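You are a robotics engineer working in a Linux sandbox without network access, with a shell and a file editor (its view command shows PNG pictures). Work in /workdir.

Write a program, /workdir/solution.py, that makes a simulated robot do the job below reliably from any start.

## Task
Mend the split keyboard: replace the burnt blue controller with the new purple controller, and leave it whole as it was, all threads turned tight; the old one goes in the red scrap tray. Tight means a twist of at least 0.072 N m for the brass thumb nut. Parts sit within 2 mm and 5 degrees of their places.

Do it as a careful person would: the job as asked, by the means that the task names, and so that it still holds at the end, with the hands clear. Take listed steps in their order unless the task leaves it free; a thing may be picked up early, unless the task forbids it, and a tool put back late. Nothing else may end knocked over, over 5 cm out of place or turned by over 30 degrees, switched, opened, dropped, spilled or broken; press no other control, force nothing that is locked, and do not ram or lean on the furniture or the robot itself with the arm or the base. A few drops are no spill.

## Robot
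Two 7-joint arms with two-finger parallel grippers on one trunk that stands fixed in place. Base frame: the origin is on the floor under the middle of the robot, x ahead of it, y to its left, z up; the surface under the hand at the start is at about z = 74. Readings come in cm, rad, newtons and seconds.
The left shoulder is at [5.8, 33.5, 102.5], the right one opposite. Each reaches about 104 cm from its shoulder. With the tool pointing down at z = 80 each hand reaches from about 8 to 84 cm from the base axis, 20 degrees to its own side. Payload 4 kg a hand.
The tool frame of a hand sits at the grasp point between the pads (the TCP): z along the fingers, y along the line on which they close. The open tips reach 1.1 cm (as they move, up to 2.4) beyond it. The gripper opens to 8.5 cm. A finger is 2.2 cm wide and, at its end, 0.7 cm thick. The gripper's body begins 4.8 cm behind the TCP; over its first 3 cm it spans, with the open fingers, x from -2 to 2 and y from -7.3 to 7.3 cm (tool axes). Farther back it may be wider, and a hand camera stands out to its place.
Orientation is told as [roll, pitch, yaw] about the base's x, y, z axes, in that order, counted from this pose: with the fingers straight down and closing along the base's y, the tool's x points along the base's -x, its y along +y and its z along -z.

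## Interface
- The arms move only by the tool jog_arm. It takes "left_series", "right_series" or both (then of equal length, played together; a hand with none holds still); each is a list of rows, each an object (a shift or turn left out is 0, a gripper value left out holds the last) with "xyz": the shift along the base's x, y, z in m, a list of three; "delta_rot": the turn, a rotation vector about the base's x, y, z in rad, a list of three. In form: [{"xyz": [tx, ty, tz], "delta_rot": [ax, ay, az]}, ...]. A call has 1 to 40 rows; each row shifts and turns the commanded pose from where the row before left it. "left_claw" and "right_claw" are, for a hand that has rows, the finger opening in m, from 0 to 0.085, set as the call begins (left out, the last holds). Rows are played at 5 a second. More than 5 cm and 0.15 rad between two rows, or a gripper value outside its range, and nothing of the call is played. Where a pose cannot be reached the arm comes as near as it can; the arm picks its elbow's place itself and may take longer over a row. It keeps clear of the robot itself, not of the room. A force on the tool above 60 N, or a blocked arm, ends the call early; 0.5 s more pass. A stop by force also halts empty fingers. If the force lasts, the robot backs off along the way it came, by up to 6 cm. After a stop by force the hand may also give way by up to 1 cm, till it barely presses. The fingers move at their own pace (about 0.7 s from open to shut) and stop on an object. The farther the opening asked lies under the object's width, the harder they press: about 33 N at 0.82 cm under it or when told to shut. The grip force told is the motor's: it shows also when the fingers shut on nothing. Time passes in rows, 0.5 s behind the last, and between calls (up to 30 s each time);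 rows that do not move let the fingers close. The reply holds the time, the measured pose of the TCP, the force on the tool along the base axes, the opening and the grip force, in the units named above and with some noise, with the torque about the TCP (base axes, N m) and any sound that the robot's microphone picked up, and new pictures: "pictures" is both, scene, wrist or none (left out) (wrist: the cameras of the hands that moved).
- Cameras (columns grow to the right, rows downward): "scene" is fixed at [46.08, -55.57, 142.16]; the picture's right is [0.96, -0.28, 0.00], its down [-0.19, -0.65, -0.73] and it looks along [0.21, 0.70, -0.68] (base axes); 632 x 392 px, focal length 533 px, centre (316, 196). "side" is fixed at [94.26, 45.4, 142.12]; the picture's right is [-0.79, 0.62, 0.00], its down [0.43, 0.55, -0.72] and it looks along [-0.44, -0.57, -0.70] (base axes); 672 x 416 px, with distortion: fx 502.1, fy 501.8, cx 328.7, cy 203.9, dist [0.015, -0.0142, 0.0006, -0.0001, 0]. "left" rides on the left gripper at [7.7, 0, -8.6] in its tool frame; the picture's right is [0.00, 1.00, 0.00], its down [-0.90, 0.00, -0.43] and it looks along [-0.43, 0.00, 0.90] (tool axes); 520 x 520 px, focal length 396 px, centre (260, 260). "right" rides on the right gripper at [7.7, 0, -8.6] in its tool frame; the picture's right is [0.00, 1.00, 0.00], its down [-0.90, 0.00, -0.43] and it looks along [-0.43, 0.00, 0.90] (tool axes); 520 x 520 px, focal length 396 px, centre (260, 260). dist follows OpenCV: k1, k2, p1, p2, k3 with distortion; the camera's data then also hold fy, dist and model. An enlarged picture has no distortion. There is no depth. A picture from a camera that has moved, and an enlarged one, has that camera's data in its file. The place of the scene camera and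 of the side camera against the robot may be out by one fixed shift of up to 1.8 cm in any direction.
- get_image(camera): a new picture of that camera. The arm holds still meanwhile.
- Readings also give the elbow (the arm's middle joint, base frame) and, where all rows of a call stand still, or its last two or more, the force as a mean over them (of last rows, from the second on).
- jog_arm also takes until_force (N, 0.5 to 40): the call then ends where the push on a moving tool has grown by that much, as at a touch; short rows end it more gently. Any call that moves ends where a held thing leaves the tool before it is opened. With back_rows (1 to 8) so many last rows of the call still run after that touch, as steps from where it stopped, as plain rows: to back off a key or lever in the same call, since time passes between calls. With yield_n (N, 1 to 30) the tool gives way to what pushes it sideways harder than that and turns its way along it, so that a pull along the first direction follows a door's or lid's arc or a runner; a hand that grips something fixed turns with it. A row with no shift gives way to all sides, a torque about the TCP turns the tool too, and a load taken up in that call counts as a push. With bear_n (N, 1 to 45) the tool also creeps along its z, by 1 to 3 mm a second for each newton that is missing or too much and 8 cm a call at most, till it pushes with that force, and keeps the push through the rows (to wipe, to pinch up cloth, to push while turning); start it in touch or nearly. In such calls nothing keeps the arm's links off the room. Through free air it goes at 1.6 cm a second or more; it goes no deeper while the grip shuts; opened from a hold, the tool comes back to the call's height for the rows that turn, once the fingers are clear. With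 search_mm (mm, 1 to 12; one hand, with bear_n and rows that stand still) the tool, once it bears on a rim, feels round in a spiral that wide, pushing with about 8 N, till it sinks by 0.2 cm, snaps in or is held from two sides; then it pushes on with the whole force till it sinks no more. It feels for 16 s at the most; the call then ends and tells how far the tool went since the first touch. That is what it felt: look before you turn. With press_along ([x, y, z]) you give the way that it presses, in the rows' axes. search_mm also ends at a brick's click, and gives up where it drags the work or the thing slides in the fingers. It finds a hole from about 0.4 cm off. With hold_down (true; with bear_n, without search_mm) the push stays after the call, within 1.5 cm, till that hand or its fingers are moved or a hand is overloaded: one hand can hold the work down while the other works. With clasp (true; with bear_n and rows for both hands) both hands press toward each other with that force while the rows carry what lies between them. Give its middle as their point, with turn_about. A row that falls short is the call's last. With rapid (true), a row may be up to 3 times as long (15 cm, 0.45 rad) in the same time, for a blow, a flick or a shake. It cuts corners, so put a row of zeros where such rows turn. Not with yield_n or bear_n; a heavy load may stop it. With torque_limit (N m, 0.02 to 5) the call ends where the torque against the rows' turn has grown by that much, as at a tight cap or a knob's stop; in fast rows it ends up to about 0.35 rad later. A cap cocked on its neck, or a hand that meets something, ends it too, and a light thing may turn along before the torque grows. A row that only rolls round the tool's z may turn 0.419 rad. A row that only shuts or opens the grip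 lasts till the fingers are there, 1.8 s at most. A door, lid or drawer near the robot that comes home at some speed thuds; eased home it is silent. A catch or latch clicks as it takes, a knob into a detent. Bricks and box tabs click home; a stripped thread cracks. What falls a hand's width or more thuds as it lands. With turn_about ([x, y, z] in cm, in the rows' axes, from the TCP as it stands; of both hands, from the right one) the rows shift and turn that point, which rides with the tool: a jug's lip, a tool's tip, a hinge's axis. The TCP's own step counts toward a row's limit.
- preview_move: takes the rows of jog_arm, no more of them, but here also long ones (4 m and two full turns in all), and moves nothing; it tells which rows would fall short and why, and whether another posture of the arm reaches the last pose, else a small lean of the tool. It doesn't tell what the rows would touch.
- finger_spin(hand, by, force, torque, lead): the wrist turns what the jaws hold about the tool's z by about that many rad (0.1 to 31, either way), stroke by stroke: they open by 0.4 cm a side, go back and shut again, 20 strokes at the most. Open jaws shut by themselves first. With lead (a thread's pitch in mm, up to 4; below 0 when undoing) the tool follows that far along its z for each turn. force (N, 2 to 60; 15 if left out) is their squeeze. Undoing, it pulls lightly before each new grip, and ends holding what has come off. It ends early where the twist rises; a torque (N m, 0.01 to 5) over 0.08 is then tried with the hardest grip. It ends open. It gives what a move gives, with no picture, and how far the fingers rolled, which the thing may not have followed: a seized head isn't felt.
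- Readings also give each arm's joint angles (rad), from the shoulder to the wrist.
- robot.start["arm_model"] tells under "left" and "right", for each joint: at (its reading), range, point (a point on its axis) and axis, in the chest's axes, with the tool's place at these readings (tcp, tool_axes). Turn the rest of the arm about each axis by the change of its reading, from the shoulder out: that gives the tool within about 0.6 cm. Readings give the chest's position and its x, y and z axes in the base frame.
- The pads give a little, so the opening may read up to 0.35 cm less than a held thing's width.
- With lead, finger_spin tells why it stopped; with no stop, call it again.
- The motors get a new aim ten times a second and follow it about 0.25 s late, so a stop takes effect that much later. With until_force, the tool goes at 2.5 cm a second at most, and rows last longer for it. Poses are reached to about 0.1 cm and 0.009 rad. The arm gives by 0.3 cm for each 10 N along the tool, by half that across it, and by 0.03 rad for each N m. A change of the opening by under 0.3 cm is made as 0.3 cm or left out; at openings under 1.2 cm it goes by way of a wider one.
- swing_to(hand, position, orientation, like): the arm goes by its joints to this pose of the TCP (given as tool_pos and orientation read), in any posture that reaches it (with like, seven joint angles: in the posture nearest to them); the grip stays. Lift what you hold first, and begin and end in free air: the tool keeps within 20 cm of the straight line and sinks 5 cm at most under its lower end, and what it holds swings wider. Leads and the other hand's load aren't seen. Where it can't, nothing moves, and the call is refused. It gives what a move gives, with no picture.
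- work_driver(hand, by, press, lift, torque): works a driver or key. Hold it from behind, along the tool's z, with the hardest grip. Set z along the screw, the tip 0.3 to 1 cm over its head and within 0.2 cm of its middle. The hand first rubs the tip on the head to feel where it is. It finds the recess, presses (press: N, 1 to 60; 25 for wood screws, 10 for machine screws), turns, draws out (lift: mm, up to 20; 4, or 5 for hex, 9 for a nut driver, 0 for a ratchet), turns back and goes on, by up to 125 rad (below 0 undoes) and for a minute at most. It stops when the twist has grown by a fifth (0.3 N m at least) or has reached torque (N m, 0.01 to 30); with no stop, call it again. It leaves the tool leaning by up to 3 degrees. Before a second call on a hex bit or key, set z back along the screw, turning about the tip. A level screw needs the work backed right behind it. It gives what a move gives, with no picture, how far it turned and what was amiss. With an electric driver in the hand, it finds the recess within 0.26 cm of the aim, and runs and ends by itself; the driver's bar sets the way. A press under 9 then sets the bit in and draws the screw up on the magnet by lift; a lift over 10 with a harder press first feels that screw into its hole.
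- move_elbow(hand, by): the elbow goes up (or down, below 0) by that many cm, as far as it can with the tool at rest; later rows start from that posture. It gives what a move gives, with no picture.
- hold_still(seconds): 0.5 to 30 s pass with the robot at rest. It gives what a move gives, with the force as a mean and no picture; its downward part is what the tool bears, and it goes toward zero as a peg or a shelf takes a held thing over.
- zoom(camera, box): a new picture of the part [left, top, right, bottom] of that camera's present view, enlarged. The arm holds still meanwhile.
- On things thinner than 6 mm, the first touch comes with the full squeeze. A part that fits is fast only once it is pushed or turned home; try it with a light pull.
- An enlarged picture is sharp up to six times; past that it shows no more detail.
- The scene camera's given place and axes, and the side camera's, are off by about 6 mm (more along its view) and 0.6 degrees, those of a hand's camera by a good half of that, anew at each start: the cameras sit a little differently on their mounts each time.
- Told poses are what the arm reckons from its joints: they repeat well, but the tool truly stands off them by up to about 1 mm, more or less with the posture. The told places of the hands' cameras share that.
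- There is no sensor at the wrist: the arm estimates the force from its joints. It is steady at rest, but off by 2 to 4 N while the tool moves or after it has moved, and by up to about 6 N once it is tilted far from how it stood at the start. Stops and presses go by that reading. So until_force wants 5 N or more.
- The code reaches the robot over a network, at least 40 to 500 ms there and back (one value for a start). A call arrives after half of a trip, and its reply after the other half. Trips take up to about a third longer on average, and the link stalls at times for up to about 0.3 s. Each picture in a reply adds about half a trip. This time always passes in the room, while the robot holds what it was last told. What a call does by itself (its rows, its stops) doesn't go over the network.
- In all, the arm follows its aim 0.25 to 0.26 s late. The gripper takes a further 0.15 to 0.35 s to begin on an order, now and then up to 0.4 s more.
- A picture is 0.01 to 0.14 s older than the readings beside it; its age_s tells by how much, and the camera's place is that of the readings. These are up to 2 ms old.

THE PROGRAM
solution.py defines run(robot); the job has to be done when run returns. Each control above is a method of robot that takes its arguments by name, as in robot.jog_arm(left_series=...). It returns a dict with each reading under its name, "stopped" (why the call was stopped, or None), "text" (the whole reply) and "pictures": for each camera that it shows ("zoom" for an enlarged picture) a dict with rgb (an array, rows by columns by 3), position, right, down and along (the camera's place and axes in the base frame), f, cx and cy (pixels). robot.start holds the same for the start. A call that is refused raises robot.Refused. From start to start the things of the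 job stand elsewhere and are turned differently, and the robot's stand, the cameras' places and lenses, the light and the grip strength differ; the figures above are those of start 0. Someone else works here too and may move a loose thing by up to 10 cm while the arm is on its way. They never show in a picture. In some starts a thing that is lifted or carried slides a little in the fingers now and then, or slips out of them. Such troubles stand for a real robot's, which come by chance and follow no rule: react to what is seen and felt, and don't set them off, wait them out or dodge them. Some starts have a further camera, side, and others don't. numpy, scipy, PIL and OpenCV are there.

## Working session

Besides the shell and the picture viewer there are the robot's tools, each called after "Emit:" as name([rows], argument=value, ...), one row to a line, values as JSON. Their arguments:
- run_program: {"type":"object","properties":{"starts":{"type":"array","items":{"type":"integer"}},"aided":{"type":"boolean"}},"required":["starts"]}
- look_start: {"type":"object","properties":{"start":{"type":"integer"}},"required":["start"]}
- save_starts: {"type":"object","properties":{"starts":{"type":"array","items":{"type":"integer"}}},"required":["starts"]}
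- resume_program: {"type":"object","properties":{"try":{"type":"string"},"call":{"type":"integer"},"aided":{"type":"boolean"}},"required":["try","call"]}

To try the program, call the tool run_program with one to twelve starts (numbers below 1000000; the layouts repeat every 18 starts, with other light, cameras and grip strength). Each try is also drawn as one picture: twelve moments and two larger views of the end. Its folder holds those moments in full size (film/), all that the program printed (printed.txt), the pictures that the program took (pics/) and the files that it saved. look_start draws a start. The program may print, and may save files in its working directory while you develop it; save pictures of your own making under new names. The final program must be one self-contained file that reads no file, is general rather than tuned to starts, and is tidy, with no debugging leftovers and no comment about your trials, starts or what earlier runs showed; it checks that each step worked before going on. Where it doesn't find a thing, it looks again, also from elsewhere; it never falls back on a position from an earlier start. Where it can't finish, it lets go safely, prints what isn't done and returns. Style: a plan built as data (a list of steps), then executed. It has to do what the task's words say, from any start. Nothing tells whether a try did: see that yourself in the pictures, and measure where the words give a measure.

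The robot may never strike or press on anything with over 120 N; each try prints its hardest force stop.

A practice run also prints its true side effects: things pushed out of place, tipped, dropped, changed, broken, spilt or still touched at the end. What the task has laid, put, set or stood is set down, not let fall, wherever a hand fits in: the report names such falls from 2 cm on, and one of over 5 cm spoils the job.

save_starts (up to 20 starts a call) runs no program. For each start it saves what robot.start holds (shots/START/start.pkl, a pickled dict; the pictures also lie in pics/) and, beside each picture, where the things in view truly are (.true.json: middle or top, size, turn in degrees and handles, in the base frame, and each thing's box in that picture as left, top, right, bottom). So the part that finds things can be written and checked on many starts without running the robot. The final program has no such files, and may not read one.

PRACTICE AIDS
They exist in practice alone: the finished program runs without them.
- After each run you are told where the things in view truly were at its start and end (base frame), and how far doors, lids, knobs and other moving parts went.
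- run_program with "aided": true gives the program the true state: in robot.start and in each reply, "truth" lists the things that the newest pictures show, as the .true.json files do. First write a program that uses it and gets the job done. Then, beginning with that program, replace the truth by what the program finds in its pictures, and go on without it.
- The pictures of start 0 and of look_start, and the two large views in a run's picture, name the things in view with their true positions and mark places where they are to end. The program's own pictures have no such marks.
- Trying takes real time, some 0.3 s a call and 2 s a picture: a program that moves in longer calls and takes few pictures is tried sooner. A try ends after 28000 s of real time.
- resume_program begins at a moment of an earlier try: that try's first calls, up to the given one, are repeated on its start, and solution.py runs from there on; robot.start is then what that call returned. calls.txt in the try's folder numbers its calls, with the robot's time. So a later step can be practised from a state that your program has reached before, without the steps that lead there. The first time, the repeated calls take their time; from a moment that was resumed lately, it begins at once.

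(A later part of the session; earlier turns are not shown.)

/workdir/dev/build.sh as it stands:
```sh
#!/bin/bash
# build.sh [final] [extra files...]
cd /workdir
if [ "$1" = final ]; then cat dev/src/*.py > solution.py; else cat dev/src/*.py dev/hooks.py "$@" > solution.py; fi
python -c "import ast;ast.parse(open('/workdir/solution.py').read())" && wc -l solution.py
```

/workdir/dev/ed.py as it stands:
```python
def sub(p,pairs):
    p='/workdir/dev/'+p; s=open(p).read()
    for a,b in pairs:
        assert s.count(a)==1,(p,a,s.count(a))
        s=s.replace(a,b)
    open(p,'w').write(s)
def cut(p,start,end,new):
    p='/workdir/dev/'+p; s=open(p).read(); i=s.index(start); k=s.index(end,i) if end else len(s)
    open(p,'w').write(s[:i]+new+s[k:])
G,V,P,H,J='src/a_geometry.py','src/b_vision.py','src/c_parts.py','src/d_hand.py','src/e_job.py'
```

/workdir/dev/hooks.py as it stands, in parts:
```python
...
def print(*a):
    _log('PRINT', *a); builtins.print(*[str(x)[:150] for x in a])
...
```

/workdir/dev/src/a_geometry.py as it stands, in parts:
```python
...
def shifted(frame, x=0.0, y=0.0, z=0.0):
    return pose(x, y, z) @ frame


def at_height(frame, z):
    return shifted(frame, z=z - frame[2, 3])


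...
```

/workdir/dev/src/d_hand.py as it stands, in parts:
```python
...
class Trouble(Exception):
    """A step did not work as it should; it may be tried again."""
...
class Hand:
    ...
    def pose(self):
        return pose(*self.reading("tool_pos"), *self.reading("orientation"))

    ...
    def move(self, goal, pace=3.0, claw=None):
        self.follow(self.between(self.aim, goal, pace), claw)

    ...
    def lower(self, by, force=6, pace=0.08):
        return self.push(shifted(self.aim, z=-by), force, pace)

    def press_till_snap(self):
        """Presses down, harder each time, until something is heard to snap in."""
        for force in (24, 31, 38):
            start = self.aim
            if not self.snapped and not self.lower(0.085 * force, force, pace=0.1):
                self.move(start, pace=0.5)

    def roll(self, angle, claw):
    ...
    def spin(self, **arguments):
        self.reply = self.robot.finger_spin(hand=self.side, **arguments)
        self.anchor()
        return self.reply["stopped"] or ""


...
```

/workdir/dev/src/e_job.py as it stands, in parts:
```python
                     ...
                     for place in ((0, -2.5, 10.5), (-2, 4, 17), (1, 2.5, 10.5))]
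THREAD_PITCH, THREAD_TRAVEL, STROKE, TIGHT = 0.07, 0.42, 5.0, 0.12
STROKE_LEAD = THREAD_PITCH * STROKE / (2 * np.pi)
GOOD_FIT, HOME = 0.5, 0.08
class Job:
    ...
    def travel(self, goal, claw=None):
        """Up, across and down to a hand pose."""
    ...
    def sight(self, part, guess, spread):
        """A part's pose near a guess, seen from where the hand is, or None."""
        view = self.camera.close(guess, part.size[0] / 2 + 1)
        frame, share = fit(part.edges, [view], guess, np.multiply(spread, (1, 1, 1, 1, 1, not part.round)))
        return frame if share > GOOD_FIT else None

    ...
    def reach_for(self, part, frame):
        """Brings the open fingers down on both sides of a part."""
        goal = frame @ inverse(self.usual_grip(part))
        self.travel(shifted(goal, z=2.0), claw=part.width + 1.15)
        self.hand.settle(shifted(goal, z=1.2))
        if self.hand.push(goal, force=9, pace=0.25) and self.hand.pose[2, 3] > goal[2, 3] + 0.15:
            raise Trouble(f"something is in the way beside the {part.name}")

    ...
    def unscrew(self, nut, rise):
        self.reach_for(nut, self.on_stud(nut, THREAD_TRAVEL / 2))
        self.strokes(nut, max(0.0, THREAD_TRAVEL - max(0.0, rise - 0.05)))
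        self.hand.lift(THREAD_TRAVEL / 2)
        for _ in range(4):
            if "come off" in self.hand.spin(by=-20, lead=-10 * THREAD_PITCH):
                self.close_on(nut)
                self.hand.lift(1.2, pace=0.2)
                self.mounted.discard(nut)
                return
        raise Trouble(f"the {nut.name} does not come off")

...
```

```bash
cd /workdir && for s in 15 0 3; do echo "== $s"; awk '$2>="#282" && length($2)==4' runs/021_start$s/log.txt | grep -E "TRUE brass|spin|strokes|start_thread|seat_error" | cut -c1-200; done
```

```text
== 15
 647.6 #282       TRUE brass thumb nut [62.0, -8.9, 78.8] -96.0 0
 650.1 #282    seat_error near thumb nut -> (0.113, 0.584, 0.007)
 650.1 #283       TRUE brass thumb nut [62.0, -8.9, 78.7] -25.0 0
 659.9 #284    start_thread near thumb nut -> None pos [61.91  -8.86  80.8   -1.49   0.172 73.396] F [0.4, -1.6, 0.2] gap 1.61/23.3 []
 673.9 #290    seat_error near thumb nut -> (0.033, 0.330, 0.012)
 685.0 #298       TRUE brass thumb nut [61.9, -8.8, 78.7] 53.0 0
 698.0 #300       TRUE brass thumb nut [61.9, -8.8, 78.6] 124.0 0
 710.9 #302       TRUE brass thumb nut [62.0, -8.9, 78.5] -159.0 0
 725.1 #304       TRUE brass thumb nut [61.9, -8.8, 78.5] -87.0 0
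 731.5 #305       TRUE brass thumb nut [61.9, -8.8, 78.5] -88.0 0
 738.3 #306       TRUE brass thumb nut [62.0, -8.9, 78.4] -12.0 0
 750.9 #307    strokes near thumb nut -0.290 -> None pos [61.95  -8.82  80.43   0.229  0.     0.172] F [-0.7, -1.4, 0.8] gap 2.49/0.0 []
 750.9 #308    STOP finger_spin the twist at the wrist rose to the torque asked for
 750.9 #308       TRUE brass thumb nut [61.9, -8.9, 78.3] -119.0 0
 783.2 #308    spin -> the twist at the wrist rose to the torque asked for pos [ 61.92   -8.82   80.35   -0.229  -0.115 134.874] F [-1.5, -0.2, 1.2] gap 2.49/0.1 ['fingers rolled: 7.889']
 790.8 #311    seat_error near thumb nut -> (0.021, -0.023, 0.010)
 810.3 #324       TRUE brass thumb nut [67.3, -34.9, 75.0] -95.0 1
 812.4 #325       TRUE brass thumb nut [67.2, -35.0, 76.2] -95.0 1
 814.3 #327       TRUE brass thumb nut [68.5, -11.5, 79.5] -95.0 1
 819.2 #330       TRUE brass thumb nut [68.4, -11.4, 79.8] -95.0 1
 821.2 #331       TRUE brass thumb nut [68.4, -11.4, 79.7] -95.0 0
 822.4 #332       TRUE brass thumb nut [68.3, -11.4, 79.6] -95.0 1
 823.5 #333       TRUE brass thumb nut [68.4, -11.5, 79.3] -95.0 1
 824.6 #334       TRUE brass thumb nut [68.4, -11.5, 78.8] -96.0 0
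 824.6 #334       TRUE brass thumb nut [62.0, -8.9, 78.3] -119.0 0
 828.4 #334    seat_error far thumb nut -> (0.078, 0.535, 0.002)
 828.4 #335       TRUE brass thumb nut [68.4, -11.5, 78.7] -23.0 0
 838.0 #336    start_thread far thumb nut -> None pos [ 68.31  -11.4    80.75   -1.203  -0.115  73.167] F [1.9, -1.6, -1.3] gap 1.61/26.2 []
 838.0 #337       TRUE brass thumb nut [68.4, -11.5, 78.7] -24.0 0
 851.7 #342    seat_error far thumb nut -> (0.050, 0.434, 0.021)
 862.9 #350       TRUE brass thumb nut [68.4, -11.5, 78.7] 54.0 0
 876.1 #352       TRUE brass thumb nut [68.4, -11.5, 78.6] 126.0 0
 890.0 #354       TRUE brass thumb nut [68.4, -11.5, 78.5] -158.0 0
 903.1 #356       TRUE brass thumb nut [68.3, -11.5, 78.5] -86.0 0
 916.4 #358       TRUE brass thumb nut [68.3, -11.5, 78.4] -11.0 0
 923.2 #359       TRUE brass thumb nut [68.3, -11.5, 78.4] -10.0 0
 929.8 #360       TRUE brass thumb nut [68.4, -11.5, 78.4] 61.0 0
 943.2 #362       TRUE brass thumb nut [68.4, -11.5, 78.3] -123.0 0
 957.0 #363    strokes far thumb nut -0.394 -> None pos [ 68.34  -11.45   80.41    0.115  -0.115  -0.401] F [1.3, 0.7, 1.4] gap 2.49/0.0 []
 957.0 #364    STOP finger_spin the twist at the wrist rose to the torque asked for
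 957.0 #364       TRUE brass thumb nut [68.4, -11.5, 78.3] -117.0 0
 969.0 #364    spin -> the twist at the wrist rose to the torque asked for pos [ 68.31  -11.44   80.43    0.057  -0.057 -11.001] F [-0.3, -0.7, 1.1] gap 2.49/0.1 ['fingers rolled: 0.017']
 971.1 #367    seat_error far thumb nut -> (0.049, 0.054, 0.018)
== 0
 626.2 #282       TRUE brass thumb nut [62.2, -4.0, 79.5] -79.0 1
 627.3 #283       TRUE brass thumb nut [62.3, -4.0, 79.3] -79.0 1
 628.3 #284       TRUE brass thumb nut [62.1, -4.0, 78.8] -78.0 0
 631.2 #284    seat_error near thumb nut -> (0.088, 0.486, 0.003)
 631.2 #285       TRUE brass thumb nut [62.1, -4.0, 78.7] -3.0 0
 640.6 #286    start_thread near thumb nut -> None pos [62.12  -3.92  80.64  -0.401 -1.375 73.224] F [-4.0, -2.2, -1.8] gap 1.56/23.8 []
 655.2 #292    seat_error near thumb nut -> (0.006, 0.315, 0.008)
 665.5 #300       TRUE brass thumb nut [62.2, -4.0, 78.7] 70.0 0
 679.7 #302       TRUE brass thumb nut [62.1, -4.0, 78.6] 147.0 0
 692.3 #304       TRUE brass thumb nut [62.2, -4.0, 78.5] -139.0 0
 705.9 #306       TRUE brass thumb nut [62.1, -4.0, 78.5] -62.0 0
 718.3 #307    strokes near thumb nut -0.275 -> None pos [62.21  -4.02  80.51  -0.286  0.172 -0.115] F [-0.3, 0.1, 0.0] gap 2.48/0.1 []
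 718.3 #308    STOP finger_spin the twist at the wrist rose to the torque asked for
 718.3 #308       TRUE brass thumb nut [62.1, -4.0, 78.3] -102.0 0
 776.4 #308    spin -> the twist at the wrist rose to the torque asked for pos [  62.14    -4.02    80.25     0.63    -0.286 -154.126] F [1.2, -1.2, 0.4] gap 2.44/0.0 ['fingers rolled: 12.828']
 782.0 #311    seat_error near thumb nut -> (0.000, -0.068, 0.006)
 800.2 #324       TRUE brass thumb nut [71.2, -25.0, 75.0] -79.0 0
 802.2 #325       TRUE brass thumb nut [71.2, -25.0, 76.2] -79.0 0
 804.0 #327       TRUE brass thumb nut [68.7, -6.6, 79.5] -78.0 0
 808.3 #328       TRUE brass thumb nut [68.7, -6.6, 79.6] -78.0 0
 808.3 #329       TRUE brass thumb nut [68.7, -6.5, 79.6] -78.0 0
 808.3 #330       TRUE brass thumb nut [68.7, -6.6, 80.0] -78.0 0
 810.0 #331       TRUE brass thumb nut [68.7, -6.5, 79.6] -78.0 1
 812.0 #333       TRUE brass thumb nut [68.7, -6.5, 79.4] -78.0 0
 813.0 #334       TRUE brass thumb nut [68.6, -6.5, 78.8] -78.0 0
 813.0 #334       TRUE brass thumb nut [62.2, -4.0, 78.3] -102.0 0
 816.5 #334    seat_error far thumb nut -> (0.073, 0.510, 0.005)
 816.5 #335       TRUE brass thumb nut [68.6, -6.5, 78.7] -2.0 0
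 825.9 #336    start_thread far thumb nut -> None pos [68.62  -6.51  80.69  -0.115  0.63  73.682] F [-1.9, -2.8, -0.1] gap 1.56/23.1 []
 839.4 #342    seat_error far thumb nut -> (0.006, 0.402, 0.015)
 850.0 #350       TRUE brass thumb nut [68.6, -6.5, 78.7] 71.0 0
 863.3 #352       TRUE brass thumb nut [68.6, -6.5, 78.6] 147.0 0
 877.6 #354       TRUE brass thumb nut [68.6, -6.6, 78.5] -140.0 0
 891.6 #356       TRUE brass thumb nut [68.6, -6.6, 78.5] -63.0 0
 905.5 #358       TRUE brass thumb nut [68.6, -6.6, 78.4] 10.0 0
 919.4 #360       TRUE brass thumb nut [68.6, -6.6, 78.4] 88.0 0
 934.1 #361    strokes far thumb nut -0.362 -> None pos [68.62  -6.63  80.46   0.115 -0.115  0.   ] F [0.0, 0.1, 0.8] gap 2.48/0.0 []
 934.1 #362    STOP finger_spin the twist at the wrist rose to the torque asked for
 934.1 #362       TRUE brass thumb nut [68.6, -6.6, 78.3] -105.0 0
 934.1 #362       TRUE brass thumb nut [62.1, -4.1, 78.3] -102.0 0
 951.5 #362    spin -> the twist at the wrist rose to the torque asked for pos [  68.55    -6.59    80.4      0.115    0.    -129.431] F [0.0, -0.1, -0.7] gap 2.48/0.0 ['fingers rolled: 3.019']
 956.5 #365    seat_error far thumb nut -> (0.014, 0.042, 0.006)
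== 3
 676.7 #282       TRUE brass thumb nut [57.1, -3.9, 78.8] -79.0 0
 680.1 #282    seat_error near thumb nut -> (0.090, 0.544, 0.002)
 680.1 #283       TRUE brass thumb nut [57.1, -3.9, 78.7] -3.0 0
 690.0 #284    start_thread near thumb nut -> None pos [57.03  -3.94  80.8   -0.401  0.401 73.625] F [-1.7, -3.8, 0.3] gap 1.57/24.1 []
 690.0 #285       TRUE brass thumb nut [57.1, -3.9, 78.7] -2.0 0
 704.3 #290    seat_error near thumb nut -> (0.006, 0.347, 0.012)
 716.7 #298       TRUE brass thumb nut [57.0, -3.9, 78.7] 70.0 0
 723.1 #299       TRUE brass thumb nut [57.0, -3.9, 78.7] 71.0 0
 729.2 #300       TRUE brass thumb nut [57.1, -3.9, 78.6] 146.0 0
 741.9 #302       TRUE brass thumb nut [57.1, -3.9, 78.5] -141.0 0
 756.0 #304       TRUE brass thumb nut [57.1, -3.9, 78.5] -65.0 0
 762.8 #305       TRUE brass thumb nut [57.1, -3.9, 78.5] -64.0 0
 769.2 #306       TRUE brass thumb nut [57.0, -3.9, 78.4] 8.0 0
 782.0 #307    strokes near thumb nut -0.307 -> None pos [57.14  -3.88  80.43   0.286  0.229  0.229] F [0.7, -0.4, -0.5] gap 2.49/0.0 []
 782.0 #308    STOP finger_spin the twist at the wrist rose to the torque asked for
 782.0 #308       TRUE brass thumb nut [57.0, -3.9, 78.3] -98.0 0
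 815.7 #308    spin -> the twist at the wrist rose to the torque asked for pos [ 57.05   -3.89   80.33    0.229  -0.286 126.853] F [0.7, -0.9, 0.8] gap 2.49/0.0 ['fingers rolled: 7.889']
 823.5 #311    seat_error near thumb nut -> (0.005, -0.016, 0.007)
 845.1 #324       TRUE brass thumb nut [65.7, -24.4, 75.0] -80.0 0
 847.5 #325       TRUE brass thumb nut [65.6, -24.5, 76.2] -80.0 0
 849.6 #327       TRUE brass thumb nut [63.6, -6.4, 79.6] -79.0 0
 854.3 #330       TRUE brass thumb nut [63.5, -6.3, 79.9] -79.0 1
 856.8 #331       TRUE brass thumb nut [63.6, -6.4, 79.7] -79.0 1
 858.1 #332       TRUE brass thumb nut [63.5, -6.4, 79.6] -79.0 0
 859.3 #333       TRUE brass thumb nut [63.5, -6.4, 79.3] -79.0 0
 860.5 #334       TRUE brass thumb nut [63.5, -6.5, 78.8] -79.0 0
 864.2 #334    seat_error far thumb nut -> (0.071, 0.498, 0.001)
 864.2 #335       TRUE brass thumb nut [63.5, -6.5, 78.7] -2.0 0
 874.1 #336    start_thread far thumb nut -> None pos [63.47  -6.48  80.77   0.516 -0.172 73.281] F [0.2, -0.9, -0.6] gap 1.57/19.3 []
 888.9 #342    seat_error far thumb nut -> (0.032, 0.447, 0.016)
 901.3 #350       TRUE brass thumb nut [63.4, -6.5, 78.7] 71.0 0
 915.0 #352       TRUE brass thumb nut [63.4, -6.5, 78.6] 146.0 0
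 928.1 #354       TRUE brass thumb nut [63.4, -6.5, 78.5] -141.0 0
 942.1 #356       TRUE brass thumb nut [63.4, -6.5, 78.5] -66.0 0
 948.9 #357       TRUE brass thumb nut [63.4, -6.5, 78.5] -65.0 0
 956.4 #358       TRUE brass thumb nut [63.4, -6.5, 78.4] 8.0 0
 969.4 #360       TRUE brass thumb nut [63.4, -6.5, 78.4] 84.0 0
 976.7 #361       TRUE brass thumb nut [63.4, -6.5, 78.4] 83.0 0
 983.3 #362       TRUE brass thumb nut [63.4, -6.5, 78.3] -116.0 0
 996.4 #363    strokes far thumb nut -0.407 -> None pos [63.39  -6.46  80.44  -0.115 -0.057 -0.401] F [1.3, -0.6, 0.0] gap 2.49/0.1 []
 996.4 #364    STOP finger_spin the twist at the wrist rose to the torque asked for
1008.2 #364    spin -> the twist at the wrist rose to the torque asked for pos [ 63.4    -6.51   80.44   -0.115   0.115 -11.287] F [0.4, -0.2, -0.8] gap 2.49/0.0 ['fingers rolled: 0.035']
1010.4 #367    seat_error far thumb nut -> (0.040, 0.073, 0.013)
```

```bash
cd /workdir && cat > /tmp/e.py <<'EOF'
exec(open('/workdir/dev/ed.py').read())
sub(H,[
('''            start = self.aim
            if not self.snapped and not self.lower(0.085 * force, force, pace=0.1):
                self.move(start, pace=0.5)
''','''            if not self.snapped and not self.lower(0.095 * force, force, pace=0.1):
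                self.move(at_height(self.aim, self.pose[2, 3] + 0.1), pace=0.5)
'''),
])
sub(J,[
("""        for _ in range(4):
            if "torque asked" in self.hand.spin(by=20, lead=10 * THREAD_PITCH, torque=TIGHT):
""","""        for torque in TIGHTENING_TORQUES:
            if "torque asked" in self.hand.spin(by=20, lead=10 * THREAD_PITCH, torque=torque):
"""),
("THREAD_PITCH, THREAD_TRAVEL, STROKE, TIGHT = 0.07, 0.42, 5.0, 0.12\n",
 "THREAD_PITCH, THREAD_TRAVEL, STROKE = 0.07, 0.42, 5.0\nTIGHTENING_TORQUES = (0.12, 0.12, 0.12, 0.1, 0.09)\n"),
("""        self.travel(shifted(goal, z=2.0), claw=part.width + 1.15)
        self.hand.settle""","""        self.travel(shifted(goal, z=2.0), claw=part.width + 1.15)
        if part not in self.mounted and self.sight(part, frame, (0.2, 0.2, 0.1, 0.02, 0.05, 0.05)) is None:
            raise Trouble(f"the {part.name} is no longer where it was")
        self.hand.settle"""),
])
EOF
python /tmp/e.py && dev/build.sh && cat > dev/sum.sh <<'EOF'
#!/bin/bash
# sum.sh runfolders...
for r in "$@"; do echo "=== $r"; grep -E "PRINT|Traceback|Error|HEARD.*(thud|crack|clat)" $r/log.txt | cut -c1-160; 
python - $r <<'PY'
import re,sys
L=open(sys.argv[1]+'/log.txt').read().split('\n')
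print('  offers', ' '.join('%s:%s'%(m.group(1)[:4],m.group(2)) for l in L for m in [re.search(r'seat_error (.*) -> \(\S+ (\S+),',l)] if m and m.group(1)))
print('  lowfits', ' '.join('%s/%s:%s'%m.groups() for l in L for m in [re.search(r'fit (\d+) (\w+) share (\S+)',l)] if m and float(m.group(3))<0.6 and m.group(2) not in ('recognise',)))
print('  slides', ' '.join('%s@%s:%s'%(m.group(1),l.split()[1],m.group(2)) for l in L for m in [re.search(r'fit (\d+) check_grip share \S+ d \[(.*)\]',l)] if m and (max(abs(float(x)) for x in m.group(2).split()[:3])>0.22 or max(abs(float(x)) for x in m.group(2).split()[3:])>0.04)))
PY
done
EOF
chmod +x dev/sum.sh; dev/sum.sh runs/021_*
```

```text
1181 solution.py
=== runs/021_start0
 961.5 #366 PRINT The keyboard is mended.
  offers near:-0.062 far :0.019 new :0.120 new :-0.045 disp:0.103 disp:0.007 guar:0.008 guar:0.103 near:0.929 near:0.486 near:0.315 near:-0.068 far :0.510 far :0.402 far :0.042
  lowfits 52/update:0.54
  slides 
=== runs/021_start15
 975.9 #368 PRINT The keyboard is mended.
  offers near:-0.025 far :0.069 new :0.455 new :0.188 new :-0.004 disp:0.070 disp:0.008 guar:0.067 guar:0.122 near:0.584 near:0.330 near:-0.023 far :0.535 far :0.434 far :0.054
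  lowfits 49/update:0.57
  slides 
=== runs/021_start3
1015.8 #368 PRINT The keyboard is mended.
  offers near:-0.010 far :0.070 new :0.169 new :0.009 disp:0.357 disp:0.150 disp:0.055 guar:0.013 guar:0.146 near:0.544 near:0.347 near:-0.016 far :0.498 far :0.447 far :0.073
  lowfits 
  slides 
=== runs/021_start5
 480.4 #178 PRINT plug in the new controller: the fingers missed the new controller
1044.3 #378 PRINT The keyboard is mended.
  offers near:-0.056 far :0.012 new :0.137 new :-0.032 disp:0.072 disp:0.099 disp:-0.013 guar:-0.010 guar:0.082 near:0.537 near:0.315 near:-0.074 far :0.466 far :0.373 far :0.006
  lowfits 49/update:0.57
  slides 
```

Emit:
run_program(starts=[1,2,6,8,9,10,11,13,14,16,17,12], aided=true)

```text
start 1: the program ran to its end; ended at 947 s after 364 calls; force stops 0; side effects: none; picture: runs/022_start1/film.png
truly, at the start (base frame, cm): green acrylic guard middle [70.2, -10.2, 77.6], turned -90.0 degrees; new purple controller middle [67.1, -19.8, 75.0], turned -94.0 degrees; red display module middle [70.4, -10.2, 76.8], turned -90.0 degrees; brass thumb nut middle [73.4, -11.5, 78.3], turned -90.0 degrees; brass thumb nut middle [67.0, -8.9, 78.3], turned -90.0 degrees; burnt blue controller middle [71.0, -10.2, 75.9], turned -90.0 degrees; scrap top [62.6, 11.7, 74.4], turned -112.0 degrees; beige spares tray middle [70.1, -26.1, 74.6], turned -94.0 degrees; red scrap tray middle [62.6, 11.7, 75.1], turned -112.0 degrees; split keyboard half middle [69.0, -5.0, 76.3], turned -90.0 degrees
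truly, at the end (base frame, cm): green acrylic guard middle [70.2, -10.1, 77.6], turned -90.0 degrees; new purple controller middle [71.0, -10.2, 75.9], turned -90.0 degrees; red display module middle [70.4, -10.2, 76.8], turned -90.0 degrees; brass thumb nut middle [73.4, -11.5, 78.3], turned -108.0 degrees; brass thumb nut middle [67.0, -8.9, 78.3], turned -100.0 degrees; burnt blue controller middle [61.9, 11.2, 75.0], turned -52.0 degrees; scrap top [62.6, 11.7, 74.4], turned -112.0 degrees; beige spares tray middle [70.1, -26.0, 74.6], turned -94.0 degrees; split keyboard half middle [69.0, -5.0, 76.3], turned -90.0 degrees
The keyboard is mended.

start 2: the program ran to its end; ended at 1015 s after 373 calls; force stops 0; side effects: none; picture: runs/022_start2/film.png
truly, at the start (base frame, cm): green acrylic guard middle [55.2, -0.2, 77.6], turned -90.0 degrees; new purple controller middle [55.8, -10.7, 75.0], turned -106.0 degrees; red display module middle [55.4, -0.2, 76.8], turned -90.0 degrees; brass thumb nut middle [58.4, -1.5, 78.3], turned -90.0 degrees; brass thumb nut middle [52.0, 1.1, 78.3], turned -90.0 degrees; burnt blue controller middle [56.0, -0.2, 75.9], turned -90.0 degrees; scrap top [54.9, 28.0, 74.4], turned -80.0 degrees; beige spares tray middle [57.4, -17.4, 74.6], turned -106.0 degrees; split keyboard half middle [54.0, 5.0, 76.3], turned -90.0 degrees; red scrap tray middle [54.9, 28.0, 75.1], turned -80.0 degrees; split keyboard leaflet middle [83.6, 4.8, 87.3], turned -92.0 degrees; yellow duster middle [54.3, 55.6, 76.7], its own corners [[56.1, 51.4, 74.5], [65.8, 55.3, 74.5], [58.3, 49.2, 74.5], [43.0, 56.2, 74.1]], 25% lying open
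truly, at the end (base frame, cm): green acrylic guard middle [55.1, -0.3, 77.6], turned -90.0 degrees; new purple controller middle [56.0, -0.3, 75.9], turned -90.0 degrees; red display module middle [55.3, -0.3, 76.8], turned -90.0 degrees; brass thumb nut middle [58.3, -1.6, 78.3], turned -45.0 degrees; brass thumb nut middle [51.9, 1.0, 78.3], turned -110.0 degrees; burnt blue controller middle [54.4, 27.5, 75.0], turned -39.0 degrees; scrap top [54.9, 28.1, 74.4], turned -80.0 degrees; beige spares tray middle [57.4, -17.4, 74.6], turned -106.0 degrees; split keyboard half middle [53.9, 4.9, 76.3], turned -90.0 degrees; yellow duster middle [54.3, 55.6, 76.7], its own corners [[56.1, 51.4, 74.5], [65.8, 55.3, 74.5], [58.3, 49.2, 74.5], [43.0, 56.2, 74.1]], 25% lying open
The keyboard is mended.

start 6: the program ran to its end; ended at 1004 s after 382 calls; force stops 0; side effects: none; picture: runs/022_start6/film.png
truly, at the start (base frame, cm): green acrylic guard middle [60.2, -5.2, 77.6], turned -90.0 degrees; new purple controller middle [58.4, -19.1, 75.0], turned -89.0 degrees; red display module middle [60.4, -5.2, 76.8], turned -90.0 degrees; brass thumb nut middle [63.4, -6.5, 78.3], turned -90.0 degrees; brass thumb nut middle [57.0, -3.9, 78.3], turned -90.0 degrees; burnt blue controller middle [61.0, -5.2, 75.9], turned -90.0 degrees; scrap top [60.1, 18.1, 74.4], turned -119.0 degrees; red scrap tray middle [60.1, 18.1, 75.1], turned -119.0 degrees; split keyboard half middle [59.0, 0.0, 76.3], turned -90.0 degrees; beige spares tray middle [62.0, -25.1, 74.6], turned -89.0 degrees; yellow duster middle [59.3, 50.7, 76.7], its own corners [[61.0, 46.5, 74.5], [70.8, 50.3, 74.5], [63.3, 44.2, 74.5], [48.0, 51.3, 74.1]], 25% lying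 open; blue cloth basket middle [63.0, 51.0, 75.7], turned -90.0 degrees
truly, at the end (base frame, cm): green acrylic guard middle [60.3, -5.1, 77.6], turned -89.0 degrees; new purple controller middle [61.1, -5.1, 75.8], turned -90.0 degrees; red display module middle [60.5, -5.1, 76.8], turned -89.0 degrees; brass thumb nut middle [63.5, -6.4, 78.3], turned -82.0 degrees; brass thumb nut middle [57.1, -3.8, 78.3], turned -95.0 degrees; burnt blue controller middle [59.9, 18.5, 75.0], turned -46.0 degrees; scrap top [60.2, 18.1, 74.4], turned -119.0 degrees; beige spares tray middle [62.0, -25.1, 74.6], turned -89.0 degrees; split keyboard half middle [59.1, 0.1, 76.3], turned -90.0 degrees; yellow duster middle [59.3, 50.7, 76.7], its own corners [[61.0, 46.5, 74.5], [70.8, 50.3, 74.5], [63.3, 44.2, 74.5], [48.0, 51.3, 74.1]], 25% lying open
screw the far thumb nut tight: the far thumb nut is no longer where it was
The keyboard is mended.

start 8: the program ran to its end; ended at 950 s after 387 calls; force stops 0; side effects: none; picture: runs/022_start8/film.png
truly, at the start (base frame, cm): green acrylic guard middle [60.2, -10.2, 77.6], turned -90.0 degrees; new purple controller middle [56.8, -20.6, 75.0], turned -97.0 degrees; red display module middle [60.4, -10.2, 76.8], turned -90.0 degrees; brass thumb nut middle [63.4, -11.5, 78.3], turned -90.0 degrees; brass thumb nut middle [57.0, -8.9, 78.3], turned -90.0 degrees; burnt blue controller middle [61.0, -10.2, 75.9], turned -90.0 degrees; scrap top [53.9, 13.1, 74.4], turned -82.0 degrees; red scrap tray middle [53.9, 13.1, 75.1], turned -82.0 degrees; beige spares tray middle [59.5, -26.9, 74.6], turned -97.0 degrees; split keyboard half middle [59.0, -5.0, 76.3], turned -90.0 degrees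; yellow duster middle [59.3, 45.7, 76.7], its own corners [[61.0, 41.5, 74.5], [70.8, 45.3, 74.5], [63.3, 39.2, 74.5], [48.0, 46.3, 74.1]], 25% lying open; blue cloth basket middle [63.0, 46.0, 75.7], turned -90.0 degrees
truly, at the end (base frame, cm): green acrylic guard middle [60.3, -10.2, 77.6], turned -90.0 degrees; new purple controller middle [61.1, -10.2, 75.8], turned -90.0 degrees; red display module middle [60.4, -10.2, 76.8], turned -90.0 degrees; brass thumb nut middle [63.4, -11.5, 78.3], turned -104.0 degrees; brass thumb nut middle [57.0, -8.9, 78.3], turned -105.0 degrees; burnt blue controller middle [53.4, 12.4, 75.0], turned -46.0 degrees; scrap top [53.9, 13.1, 74.4], turned -82.0 degrees; beige spares tray middle [59.6, -26.9, 74.6], turned -97.0 degrees; split keyboard half middle [59.0, -5.0, 76.3], turned -90.0 degrees; red scrap tray middle [53.9, 13.1, 75.1], turned -82.0 degrees; yellow duster middle [59.3, 45.7, 76.7], its own corners [[61.0, 41.5, 74.5], [70.8, 45.3, 74.5], [63.3, 39.2, 74.5], [48.0, 46.3, 74.1]], 25% lying open
The keyboard is mended.

start 9: the program ran to its end; ended at 995 s after 378 calls; force stops 0; side effects: none; picture: runs/022_start9/film.png
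truly, at the start (base frame, cm): green acrylic guard middle [65.2, -0.2, 77.6], turned -90.0 degrees; new purple controller middle [62.7, -15.9, 75.0], turned -80.0 degrees; red display module middle [65.4, -0.2, 76.8], turned -90.0 degrees; brass thumb nut middle [68.4, -1.5, 78.3], turned -90.0 degrees; brass thumb nut middle [62.0, 1.1, 78.3], turned -90.0 degrees; burnt blue controller middle [66.0, -0.2, 75.9], turned -90.0 degrees; scrap top [60.7, 23.8, 74.4], turned -79.0 degrees; red scrap tray middle [60.7, 23.8, 75.1], turned -79.0 degrees; split keyboard half middle [64.0, 5.0, 76.3], turned -90.0 degrees; yellow duster middle [64.3, 55.6, 76.7], its own corners [[66.1, 51.4, 74.5], [75.8, 55.3, 74.5], [68.3, 49.2, 74.5], [53.0, 56.2, 74.1]], 25% lying open; beige spares tray middle [67.1, -21.2, 74.6], turned -80.0 degrees; blue cloth basket middle [68.0, 56.0, 75.7], turned -90.0 degrees
truly, at the end (base frame, cm): green acrylic guard middle [65.2, -0.2, 77.6], turned -91.0 degrees; new purple controller middle [66.0, -0.2, 75.8], turned -90.0 degrees; red display module middle [65.4, -0.2, 76.8], turned -90.0 degrees; brass thumb nut middle [68.4, -1.5, 78.3], turned -108.0 degrees; brass thumb nut middle [62.0, 1.1, 78.3], turned -93.0 degrees; burnt blue controller middle [60.1, 23.1, 75.0], turned -43.0 degrees; scrap top [60.8, 23.9, 74.4], turned -79.0 degrees; beige spares tray middle [67.2, -21.2, 74.6], turned -80.0 degrees; split keyboard half middle [64.0, 5.0, 76.3], turned -90.0 degrees
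plug in the new controller: the new controller is no longer where it was
The keyboard is mended.

start 10: the program ran to its end; ended at 868 s after 355 calls; force stops 0; side effects: none; picture: runs/022_start10/film.png
truly, at the start (base frame, cm): green acrylic guard middle [65.2, -0.2, 77.6], turned -90.0 degrees; new purple controller middle [62.1, -14.5, 75.0], turned -96.0 degrees; red display module middle [65.4, -0.2, 76.8], turned -90.0 degrees; brass thumb nut middle [68.4, -1.5, 78.3], turned -90.0 degrees; brass thumb nut middle [62.0, 1.1, 78.3], turned -90.0 degrees; burnt blue controller middle [66.0, -0.2, 75.9], turned -90.0 degrees; scrap top [62.1, 21.5, 74.4], turned -83.0 degrees; red scrap tray middle [62.1, 21.5, 75.1], turned -83.0 degrees; split keyboard half middle [64.0, 5.0, 76.3], turned -90.0 degrees; beige spares tray middle [65.0, -20.8, 74.6], turned -96.0 degrees
truly, at the end (base frame, cm): green acrylic guard middle [66.7, -27.1, 75.3], turned -96.0 degrees; new purple controller middle [66.0, -0.2, 75.9], turned -90.0 degrees; red display module middle [65.4, -0.2, 76.8], turned -89.0 degrees; brass thumb nut middle [69.0, -20.2, 74.9], turned -5.0 degrees; brass thumb nut middle [69.7, -15.3, 74.9], turned -81.0 degrees; burnt blue controller middle [61.5, 21.0, 75.0], turned -46.0 degrees; scrap top [62.1, 21.5, 74.4], turned -83.0 degrees; beige spares tray middle [65.0, -20.8, 74.6], turned -96.0 degrees; split keyboard half middle [64.0, 5.0, 76.3], turned -90.0 degrees
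plug in the new controller: the new controller is not home
plug in the new controller: the new controller is not home
plug in the new controller: the new controller is not home
plug in the new controller: the new controller is not home
plug in the display: the display is not home
plug in the display: the display is not home
plug in the display: the display is not home
plug in the display: the display is not home
plug in the display: the display is not home
Not done: plug in the display; put the guard back; screw the near thumb nut tight; screw the far thumb nut tight; withdraw the hand

start 11: the program ran to its end; ended at 974 s after 379 calls; force stops 0; side effects: none; picture: runs/022_start11/film.png
truly, at the start (base frame, cm): green acrylic guard middle [60.2, -0.2, 77.6], turned -90.0 degrees; new purple controller middle [56.6, -11.5, 75.0], turned -100.0 degrees; red display module middle [60.4, -0.2, 76.8], turned -90.0 degrees; brass thumb nut middle [63.4, -1.5, 78.3], turned -90.0 degrees; brass thumb nut middle [57.0, 1.1, 78.3], turned -90.0 degrees; burnt blue controller middle [61.0, -0.2, 75.9], turned -90.0 degrees; scrap top [60.2, 22.9, 74.4], turned -88.0 degrees; beige spares tray middle [59.0, -18.0, 74.6], turned -100.0 degrees; red scrap tray middle [60.2, 22.9, 75.1], turned -88.0 degrees; split keyboard half middle [59.0, 5.0, 76.3], turned -90.0 degrees; yellow duster middle [59.3, 55.6, 76.7], its own corners [[61.1, 51.4, 74.5], [70.8, 55.3, 74.5], [63.3, 49.2, 74.5], [48.0, 56.2, 74.1]], 25% lying open
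truly, at the end (base frame, cm): green acrylic guard middle [60.1, -0.1, 77.6], turned -90.0 degrees; new purple controller middle [60.9, -0.2, 75.9], turned -90.0 degrees; red display module middle [60.3, -0.2, 76.8], turned -90.0 degrees; brass thumb nut middle [63.3, -1.5, 78.3], turned -99.0 degrees; brass thumb nut middle [56.9, 1.1, 78.3], turned -110.0 degrees; burnt blue controller middle [59.7, 22.4, 75.0], turned -44.0 degrees; scrap top [60.2, 22.9, 74.4], turned -88.0 degrees; beige spares tray middle [59.3, -17.4, 74.6], turned -100.0 degrees; split keyboard half middle [58.9, 5.0, 76.3], turned -90.0 degrees
take off the guard: the move was stopped: stopped in row 15 (right hand): the held thing left the tool; the commanded pose is now the measured one
The keyboard is mended.

start 13: the program ran to its end; ended at 916 s after 361 calls; force stops 0; side effects: none; picture: runs/022_start13/film.png
truly, at the start (base frame, cm): green acrylic guard middle [55.2, -5.2, 77.6], turned -90.0 degrees; new purple controller middle [55.4, -15.2, 75.0], turned -100.0 degrees; red display module middle [55.4, -5.2, 76.8], turned -90.0 degrees; brass thumb nut middle [58.4, -6.5, 78.3], turned -90.0 degrees; brass thumb nut middle [52.0, -3.9, 78.3], turned -90.0 degrees; burnt blue controller middle [56.0, -5.2, 75.9], turned -90.0 degrees; scrap top [51.1, 17.3, 74.4], turned -82.0 degrees; red scrap tray middle [51.1, 17.3, 75.1], turned -82.0 degrees; beige spares tray middle [57.8, -21.7, 74.6], turned -100.0 degrees; split keyboard half middle [54.0, 0.0, 76.3], turned -90.0 degrees; yellow duster middle [54.3, 50.7, 76.7], its own corners [[56.0, 46.5, 74.5], [65.8, 50.3, 74.5], [58.3, 44.2, 74.5], [43.0, 51.3, 74.1]], 25% lying open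; split keyboard leaflet middle [86.3, -2.9, 87.3], turned -89.0 degrees; blue cloth basket middle [58.0, 51.0, 75.7], turned -90.0 degrees
truly, at the end (base frame, cm): green acrylic guard middle [55.3, -5.3, 77.6], turned -90.0 degrees; new purple controller middle [56.1, -5.3, 75.9], turned -90.0 degrees; red display module middle [55.4, -5.3, 76.8], turned -90.0 degrees; brass thumb nut middle [58.4, -6.6, 78.3], turned -101.0 degrees; brass thumb nut middle [52.0, -4.0, 78.3], turned -102.0 degrees; burnt blue controller middle [50.6, 16.6, 75.0], turned -41.0 degrees; scrap top [51.1, 17.3, 74.4], turned -82.0 degrees; beige spares tray middle [57.8, -21.7, 74.6], turned -100.0 degrees; split keyboard half middle [54.0, -0.1, 76.3], turned -90.0 degrees; yellow duster middle [54.3, 50.7, 76.7], its own corners [[56.0, 46.5, 74.5], [65.8, 50.3, 74.5], [58.3, 44.2, 74.5], [43.0, 51.3, 74.1]], 25% lying open; blue cloth basket middle [58.0, 51.0, 75.7], turned -90.0 degrees
The keyboard is mended.

start 14: the program ran to its end; ended at 972 s after 361 calls; force stops 0; side effects: none; picture: runs/022_start14/film.png
truly, at the start (base frame, cm): green acrylic guard middle [65.2, -10.2, 77.6], turned -90.0 degrees; new purple controller middle [61.9, -28.6, 75.0], turned -75.0 degrees; red display module middle [65.4, -10.2, 76.8], turned -90.0 degrees; brass thumb nut middle [68.4, -11.5, 78.3], turned -90.0 degrees; brass thumb nut middle [62.0, -8.9, 78.3], turned -90.0 degrees; burnt blue controller middle [66.0, -10.2, 75.9], turned -90.0 degrees; scrap top [67.9, 11.8, 74.4], turned -124.0 degrees; red scrap tray middle [67.9, 11.8, 75.1], turned -124.0 degrees; split keyboard half middle [64.0, -5.0, 76.3], turned -90.0 degrees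; beige spares tray middle [66.8, -33.5, 74.6], turned -75.0 degrees; yellow duster middle [64.3, 45.7, 76.7], its own corners [[66.0, 41.5, 74.5], [75.8, 45.3, 74.5], [68.3, 39.2, 74.5], [53.0, 46.3, 74.1]], 25% lying open; blue cloth basket middle [68.0, 46.0, 75.7], turned -90.0 degrees
truly, at the end (base frame, cm): green acrylic guard middle [65.1, -10.2, 77.6], turned -90.0 degrees; new purple controller middle [65.9, -10.3, 75.9], turned -91.0 degrees; red display module middle [65.3, -10.2, 76.8], turned -91.0 degrees; brass thumb nut middle [68.3, -11.6, 78.3], turned -92.0 degrees; brass thumb nut middle [61.9, -8.9, 78.3], turned -92.0 degrees; burnt blue controller middle [67.2, 11.4, 75.0], turned -54.0 degrees; scrap top [67.9, 11.8, 74.4], turned -124.0 degrees; split keyboard half middle [63.9, -5.0, 76.3], turned -91.0 degrees; beige spares tray middle [66.8, -33.5, 74.6], turned -75.0 degrees
The keyboard is mended.

start 16: the program ran to its end; ended at 1003 s after 385 calls; force stops 0; side effects: none; picture: runs/022_start16/film.png
truly, at the start (base frame, cm): green acrylic guard middle [60.2, -0.2, 77.6], turned -90.0 degrees; new purple controller middle [57.4, -13.9, 75.0], turned -106.0 degrees; red display module middle [60.4, -0.2, 76.8], turned -90.0 degrees; brass thumb nut middle [63.4, -1.5, 78.3], turned -90.0 degrees; brass thumb nut middle [57.0, 1.1, 78.3], turned -90.0 degrees; burnt blue controller middle [61.0, -0.2, 75.9], turned -90.0 degrees; scrap top [56.5, 23.7, 74.4], turned -67.0 degrees; red scrap tray middle [56.5, 23.7, 75.1], turned -67.0 degrees; beige spares tray middle [59.1, -20.6, 74.6], turned -106.0 degrees; yellow duster middle [59.3, 55.6, 76.7], its own corners [[61.1, 51.4, 74.5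], [70.8, 55.3, 74.5], [63.3, 49.2, 74.5], [48.0, 56.2, 74.1]], 25% lying open; split keyboard half middle [59.0, 5.0, 76.3], turned -90.0 degrees; blue cloth basket middle [63.0, 56.0, 75.7], turned -90.0 degrees; split keyboard leaflet middle [89.4, 10.5, 87.3], turned -91.0 degrees
truly, at the end (base frame, cm): green acrylic guard middle [60.3, -0.1, 77.6], turned -89.0 degrees; new purple controller middle [61.1, -0.1, 75.8], turned -90.0 degrees; red display module middle [60.5, -0.1, 76.8], turned -89.0 degrees; brass thumb nut middle [63.5, -1.4, 78.3], turned -137.0 degrees; brass thumb nut middle [57.1, 1.1, 78.3], turned -115.0 degrees; burnt blue controller middle [56.0, 23.1, 75.0], turned -41.0 degrees; scrap top [56.5, 23.7, 74.4], turned -67.0 degrees; beige spares tray middle [59.1, -20.6, 74.6], turned -106.0 degrees; split keyboard half middle [59.0, 5.1, 76.3], turned -89.0 degrees
screw the near thumb nut tight: the near thumb nut is no longer where it was
The keyboard is mended.

start 17: the program ran to its end; ended at 977 s after 359 calls; force stops 0; side effects: none; picture: runs/022_start17/film.png
truly, at the start (base frame, cm): green acrylic guard middle [55.2, -0.2, 77.6], turned -90.0 degrees; new purple controller middle [55.8, -12.8, 75.0], turned -103.0 degrees; red display module middle [55.4, -0.2, 76.8], turned -90.0 degrees; brass thumb nut middle [58.4, -1.5, 78.3], turned -90.0 degrees; brass thumb nut middle [52.0, 1.1, 78.3], turned -90.0 degrees; burnt blue controller middle [56.0, -0.2, 75.9], turned -90.0 degrees; scrap top [56.9, 26.1, 74.4], turned -113.0 degrees; red scrap tray middle [56.9, 26.1, 75.1], turned -113.0 degrees; split keyboard half middle [54.0, 5.0, 76.3], turned -90.0 degrees; beige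 spares tray middle [57.8, -19.5, 74.6], turned -103.0 degrees; yellow duster middle [54.3, 55.7, 76.7], its own corners [[56.0, 51.5, 74.5], [65.8, 55.3, 74.5], [58.3, 49.2, 74.5], [43.0, 56.3, 74.1]], 25% lying open; blue cloth basket middle [58.0, 56.0, 75.7], turned -90.0 degrees
truly, at the end (base frame, cm): green acrylic guard middle [55.0, -0.3, 77.6], turned -91.0 degrees; new purple controller middle [55.8, -0.3, 75.9], turned -91.0 degrees; red display module middle [55.2, -0.3, 76.8], turned -90.0 degrees; brass thumb nut middle [58.2, -1.6, 78.3], turned -109.0 degrees; brass thumb nut middle [51.8, 1.0, 78.3], turned -109.0 degrees; burnt blue controller middle [56.2, 25.5, 75.0], turned -40.0 degrees; scrap top [56.9, 26.1, 74.4], turned -113.0 degrees; beige spares tray middle [57.8, -19.5, 74.6], turned -103.0 degrees; split keyboard half middle [53.9, 4.9, 76.3], turned -91.0 degrees; yellow duster middle [54.3, 55.7, 76.7], its own corners [[56.0, 51.5, 74.5], [65.8, 55.3, 74.5], [58.3, 49.2, 74.5], [43.0, 56.3, 74.1]], 25% lying open
The keyboard is mended.

start 12: the program ran to its end; ended at 1042 s after 371 calls; force stops 0; side effects: none; picture: runs/022_start12/film.png
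truly, at the start (base frame, cm): green acrylic guard middle [55.2, -10.2, 77.6], turned -90.0 degrees; new purple controller middle [54.4, -23.7, 75.0], turned -118.0 degrees; red display module middle [55.4, -10.2, 76.8], turned -90.0 degrees; brass thumb nut middle [58.4, -11.5, 78.3], turned -90.0 degrees; brass thumb nut middle [52.0, -8.9, 78.3], turned -90.0 degrees; burnt blue controller middle [56.0, -10.2, 75.9], turned -90.0 degrees; scrap top [50.5, 17.6, 74.4], turned -67.0 degrees; red scrap tray middle [50.5, 17.6, 75.1], turned -67.0 degrees; beige spares tray middle [54.7, -30.6, 74.6], turned -118.0 degrees; split keyboard half middle [54.0, -5.0, 76.3], turned -90.0 degrees; split keyboard leaflet middle [84.1, -11.7, 87.3], turned -82.0 degrees; yellow duster middle [54.3, 45.7, 76.7], its own corners [[56.0, 41.5, 74.5], [65.8, 45.3, 74.5], [58.3, 39.2, 74.5], [43.0, 46.3, 74.1]], 25% lying open
truly, at the end (base frame, cm): green acrylic guard middle [55.2, -10.2, 77.6], turned -90.0 degrees; new purple controller middle [55.9, -10.3, 75.9], turned -90.0 degrees; red display module middle [55.3, -10.2, 76.8], turned -90.0 degrees; brass thumb nut middle [58.3, -11.6, 78.3], turned -128.0 degrees; brass thumb nut middle [51.9, -8.9, 78.3], turned -126.0 degrees; burnt blue controller middle [50.1, 17.0, 75.0], turned -41.0 degrees; scrap top [50.5, 17.6, 74.4], turned -67.0 degrees; beige spares tray middle [54.7, -30.6, 74.6], turned -118.0 degrees; split keyboard half middle [54.0, -5.0, 76.3], turned -90.0 degrees; yellow duster middle [54.3, 45.7, 76.7], its own corners [[56.0, 41.5, 74.5], [65.8, 45.3, 74.5], [58.3, 39.2, 74.5], [43.0, 46.3, 74.1]], 25% lying open; split keyboard leaflet middle [84.1, -11.7, 87.3], turned -82.0 degrees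; blue cloth basket middle [58.0, 46.0, 75.7], turned -90.0 degrees
The keyboard is mended.
```

```bash
cd /workdir; dev/sum.sh runs/022_* | cut -c1-420
```

```text
=== runs/022_start1
 946.9 #364 PRINT The keyboard is mended.
  offers near:-0.043 far :0.021 new :0.150 new :-0.023 disp:0.031 disp:-0.011 guar:0.001 guar:0.006 near:0.463 near:0.334 near:-0.066 far :0.484 far :0.391 far :0.030
  lowfits 54/update:0.52
  slides 
=== runs/022_start10
 530.6 #201 PRINT plug in the new controller: the new controller is not home
 564.2 #215 PRINT plug in the new controller: the new controller is not home
 597.0 #229 PRINT plug in the new controller: the new controller is not home
 629.4 #243 PRINT plug in the new controller: the new controller is not home
 732.9 #295 PRINT plug in the display: the display is not home
 764.6 #309 PRINT plug in the display: the display is not home
 796.2 #323 PRINT plug in the display: the display is not home
 827.7 #337 PRINT plug in the display: the display is not home
 858.9 #351 PRINT plug in the display: the display is not home
 867.7 #355 PRINT Not done: plug in the display; put the guard back; screw the near thumb nut tight; screw the far thumb nut tight; withdraw the hand
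  offers near:0.016 far :0.115 new :0.110 new :0.091 new :0.094 new :0.093 new :0.096 new :0.087 new :0.087 new :0.101 new :0.099 new :0.087 new :0.074 disp:-0.061 disp:0.101 disp:0.115 disp:0.098 disp:0.111 disp:0.095 disp:0.111 disp:0.106 disp:0.109 disp:0.112 disp:0.090
  lowfits 54/update:0.58
  slides 
=== runs/022_start11
 359.7 #115 PRINT take off the guard: the move was stopped: stopped in row 15 (right hand): the held thing left the tool; the commanded pose is now the measured
 974.1 #379 PRINT The keyboard is mended.
  offers near:-0.068 far :0.013 new :0.121 new :-0.033 disp:0.067 disp:-0.001 guar:0.014 guar:-0.009 near:0.467 near:0.297 near:-0.081 far :0.464 far :0.368 far :0.002
  lowfits 44/examine:0.42 45/examine:0.42 48/update:0.49 58/update:0.52
  slides 47@#134: 0.101  0.017 -0.45   0.011 -0.172 -0.011
=== runs/022_start12
1042.2 #371 PRINT The keyboard is mended.
  offers near:-0.020 far :0.022 new :0.111 new :0.142 new :-0.043 disp:0.073 disp:0.022 guar:0.038 guar:0.109 near:0.483 near:0.335 near:-0.030 far :0.506 far :0.396 far :0.024
  lowfits 54/update:0.53
  slides 
=== runs/022_start13
 915.8 #361 PRINT The keyboard is mended.
  offers near:-0.060 far :0.028 new :0.153 new :-0.057 disp:0.104 disp:-0.016 guar:0.039 guar:0.087 near:0.481 near:0.294 near:-0.060 far :0.506 far :0.388 far :0.012
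  lowfits 49/update:0.57 54/update:0.53
  slides 
=== runs/022_start14
 972.3 #361 PRINT The keyboard is mended.
  offers near:-0.062 far :0.006 new :0.113 new :-0.035 disp:0.115 disp:-0.006 guar:0.015 guar:0.072 near:0.516 near:0.309 near:-0.058 far :0.520 far :0.375 far :0.002
  lowfits 52/update:0.54
  slides 
=== runs/022_start16
 635.1 #271 PRINT screw the near thumb nut tight: the near thumb nut is no longer where it was
1003.1 #385 PRINT The keyboard is mended.
  offers near:-0.005 far :0.077 new :0.300 new :0.159 new :-0.044 disp:0.101 disp:0.049 guar:0.037 guar:0.153 near:0.547 near:0.356 near:-0.011 far :0.525 far :0.435 far :0.084
  lowfits 49/update:0.54 54/update:0.53 76/sight:0.00
  slides 
=== runs/022_start17
 976.5 #359 PRINT The keyboard is mended.
  offers near:-0.080 far :0.002 new :0.135 new :-0.065 disp:0.062 disp:-0.042 guar:0.031 guar:-0.071 near:0.491 near:0.292 near:-0.073 far :0.516 far :0.353 far :-0.023
  lowfits 51/update:0.50 56/update:0.54
  slides 
=== runs/022_start2
1014.7 #373 PRINT The keyboard is mended.
  offers near:0.025 far :0.114 new :0.145 new :0.029 disp:0.106 disp:0.084 disp:0.073 guar:0.049 guar:0.068 near:0.571 near:0.392 near:0.012 far :0.516 far :0.485 far :0.117
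  lowfits 49/update:0.53 54/update:0.53
  slides 
=== runs/022_start6
 802.5 #315 PRINT screw the far thumb nut tight: the far thumb nut is no longer where it was
1004.2 #382 PRINT The keyboard is mended.
  offers near:-0.035 far :0.059 new :0.145 new :-0.036 disp:0.061 disp:0.027 guar:0.035 guar:0.096 near:0.529 near:0.348 near:-0.033 far :0.510 far :0.426 far :0.066
  lowfits 49/update:0.52 81/sight:0.00 82/examine:0.12
  slides 45@#117: 0.006 -0.002 -0.375 -0.002  0.009 -0.001 72@#244:-0.002 -0.002 -0.276 -0.     0.005 -0.001
=== runs/022_start8
 950.1 #387 PRINT The keyboard is mended.
  offers near:-0.026 far :0.038 new :0.386 new :0.334 new :0.327 new :0.147 new :-0.055 disp:0.062 disp:-0.000 guar:0.052 guar:0.127 near:0.512 near:0.311 near:-0.033 far :0.495 far :0.403 far :0.039
  lowfits 49/update:0.53 54/update:0.58
  slides 
=== runs/022_start9
 473.5 #173 PRINT plug in the new controller: the new controller is no longer where it was
 995.0 #378 PRINT The keyboard is mended.
  offers near:-0.020 far :0.049 new :0.144 new :-0.081 disp:0.023 disp:0.028 guar:0.008 guar:0.132 near:0.486 near:0.343 near:-0.028 far :0.480 far :0.433 far :0.063
  lowfits 58/update:0.52 62/sight:0.02
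  slides 
```

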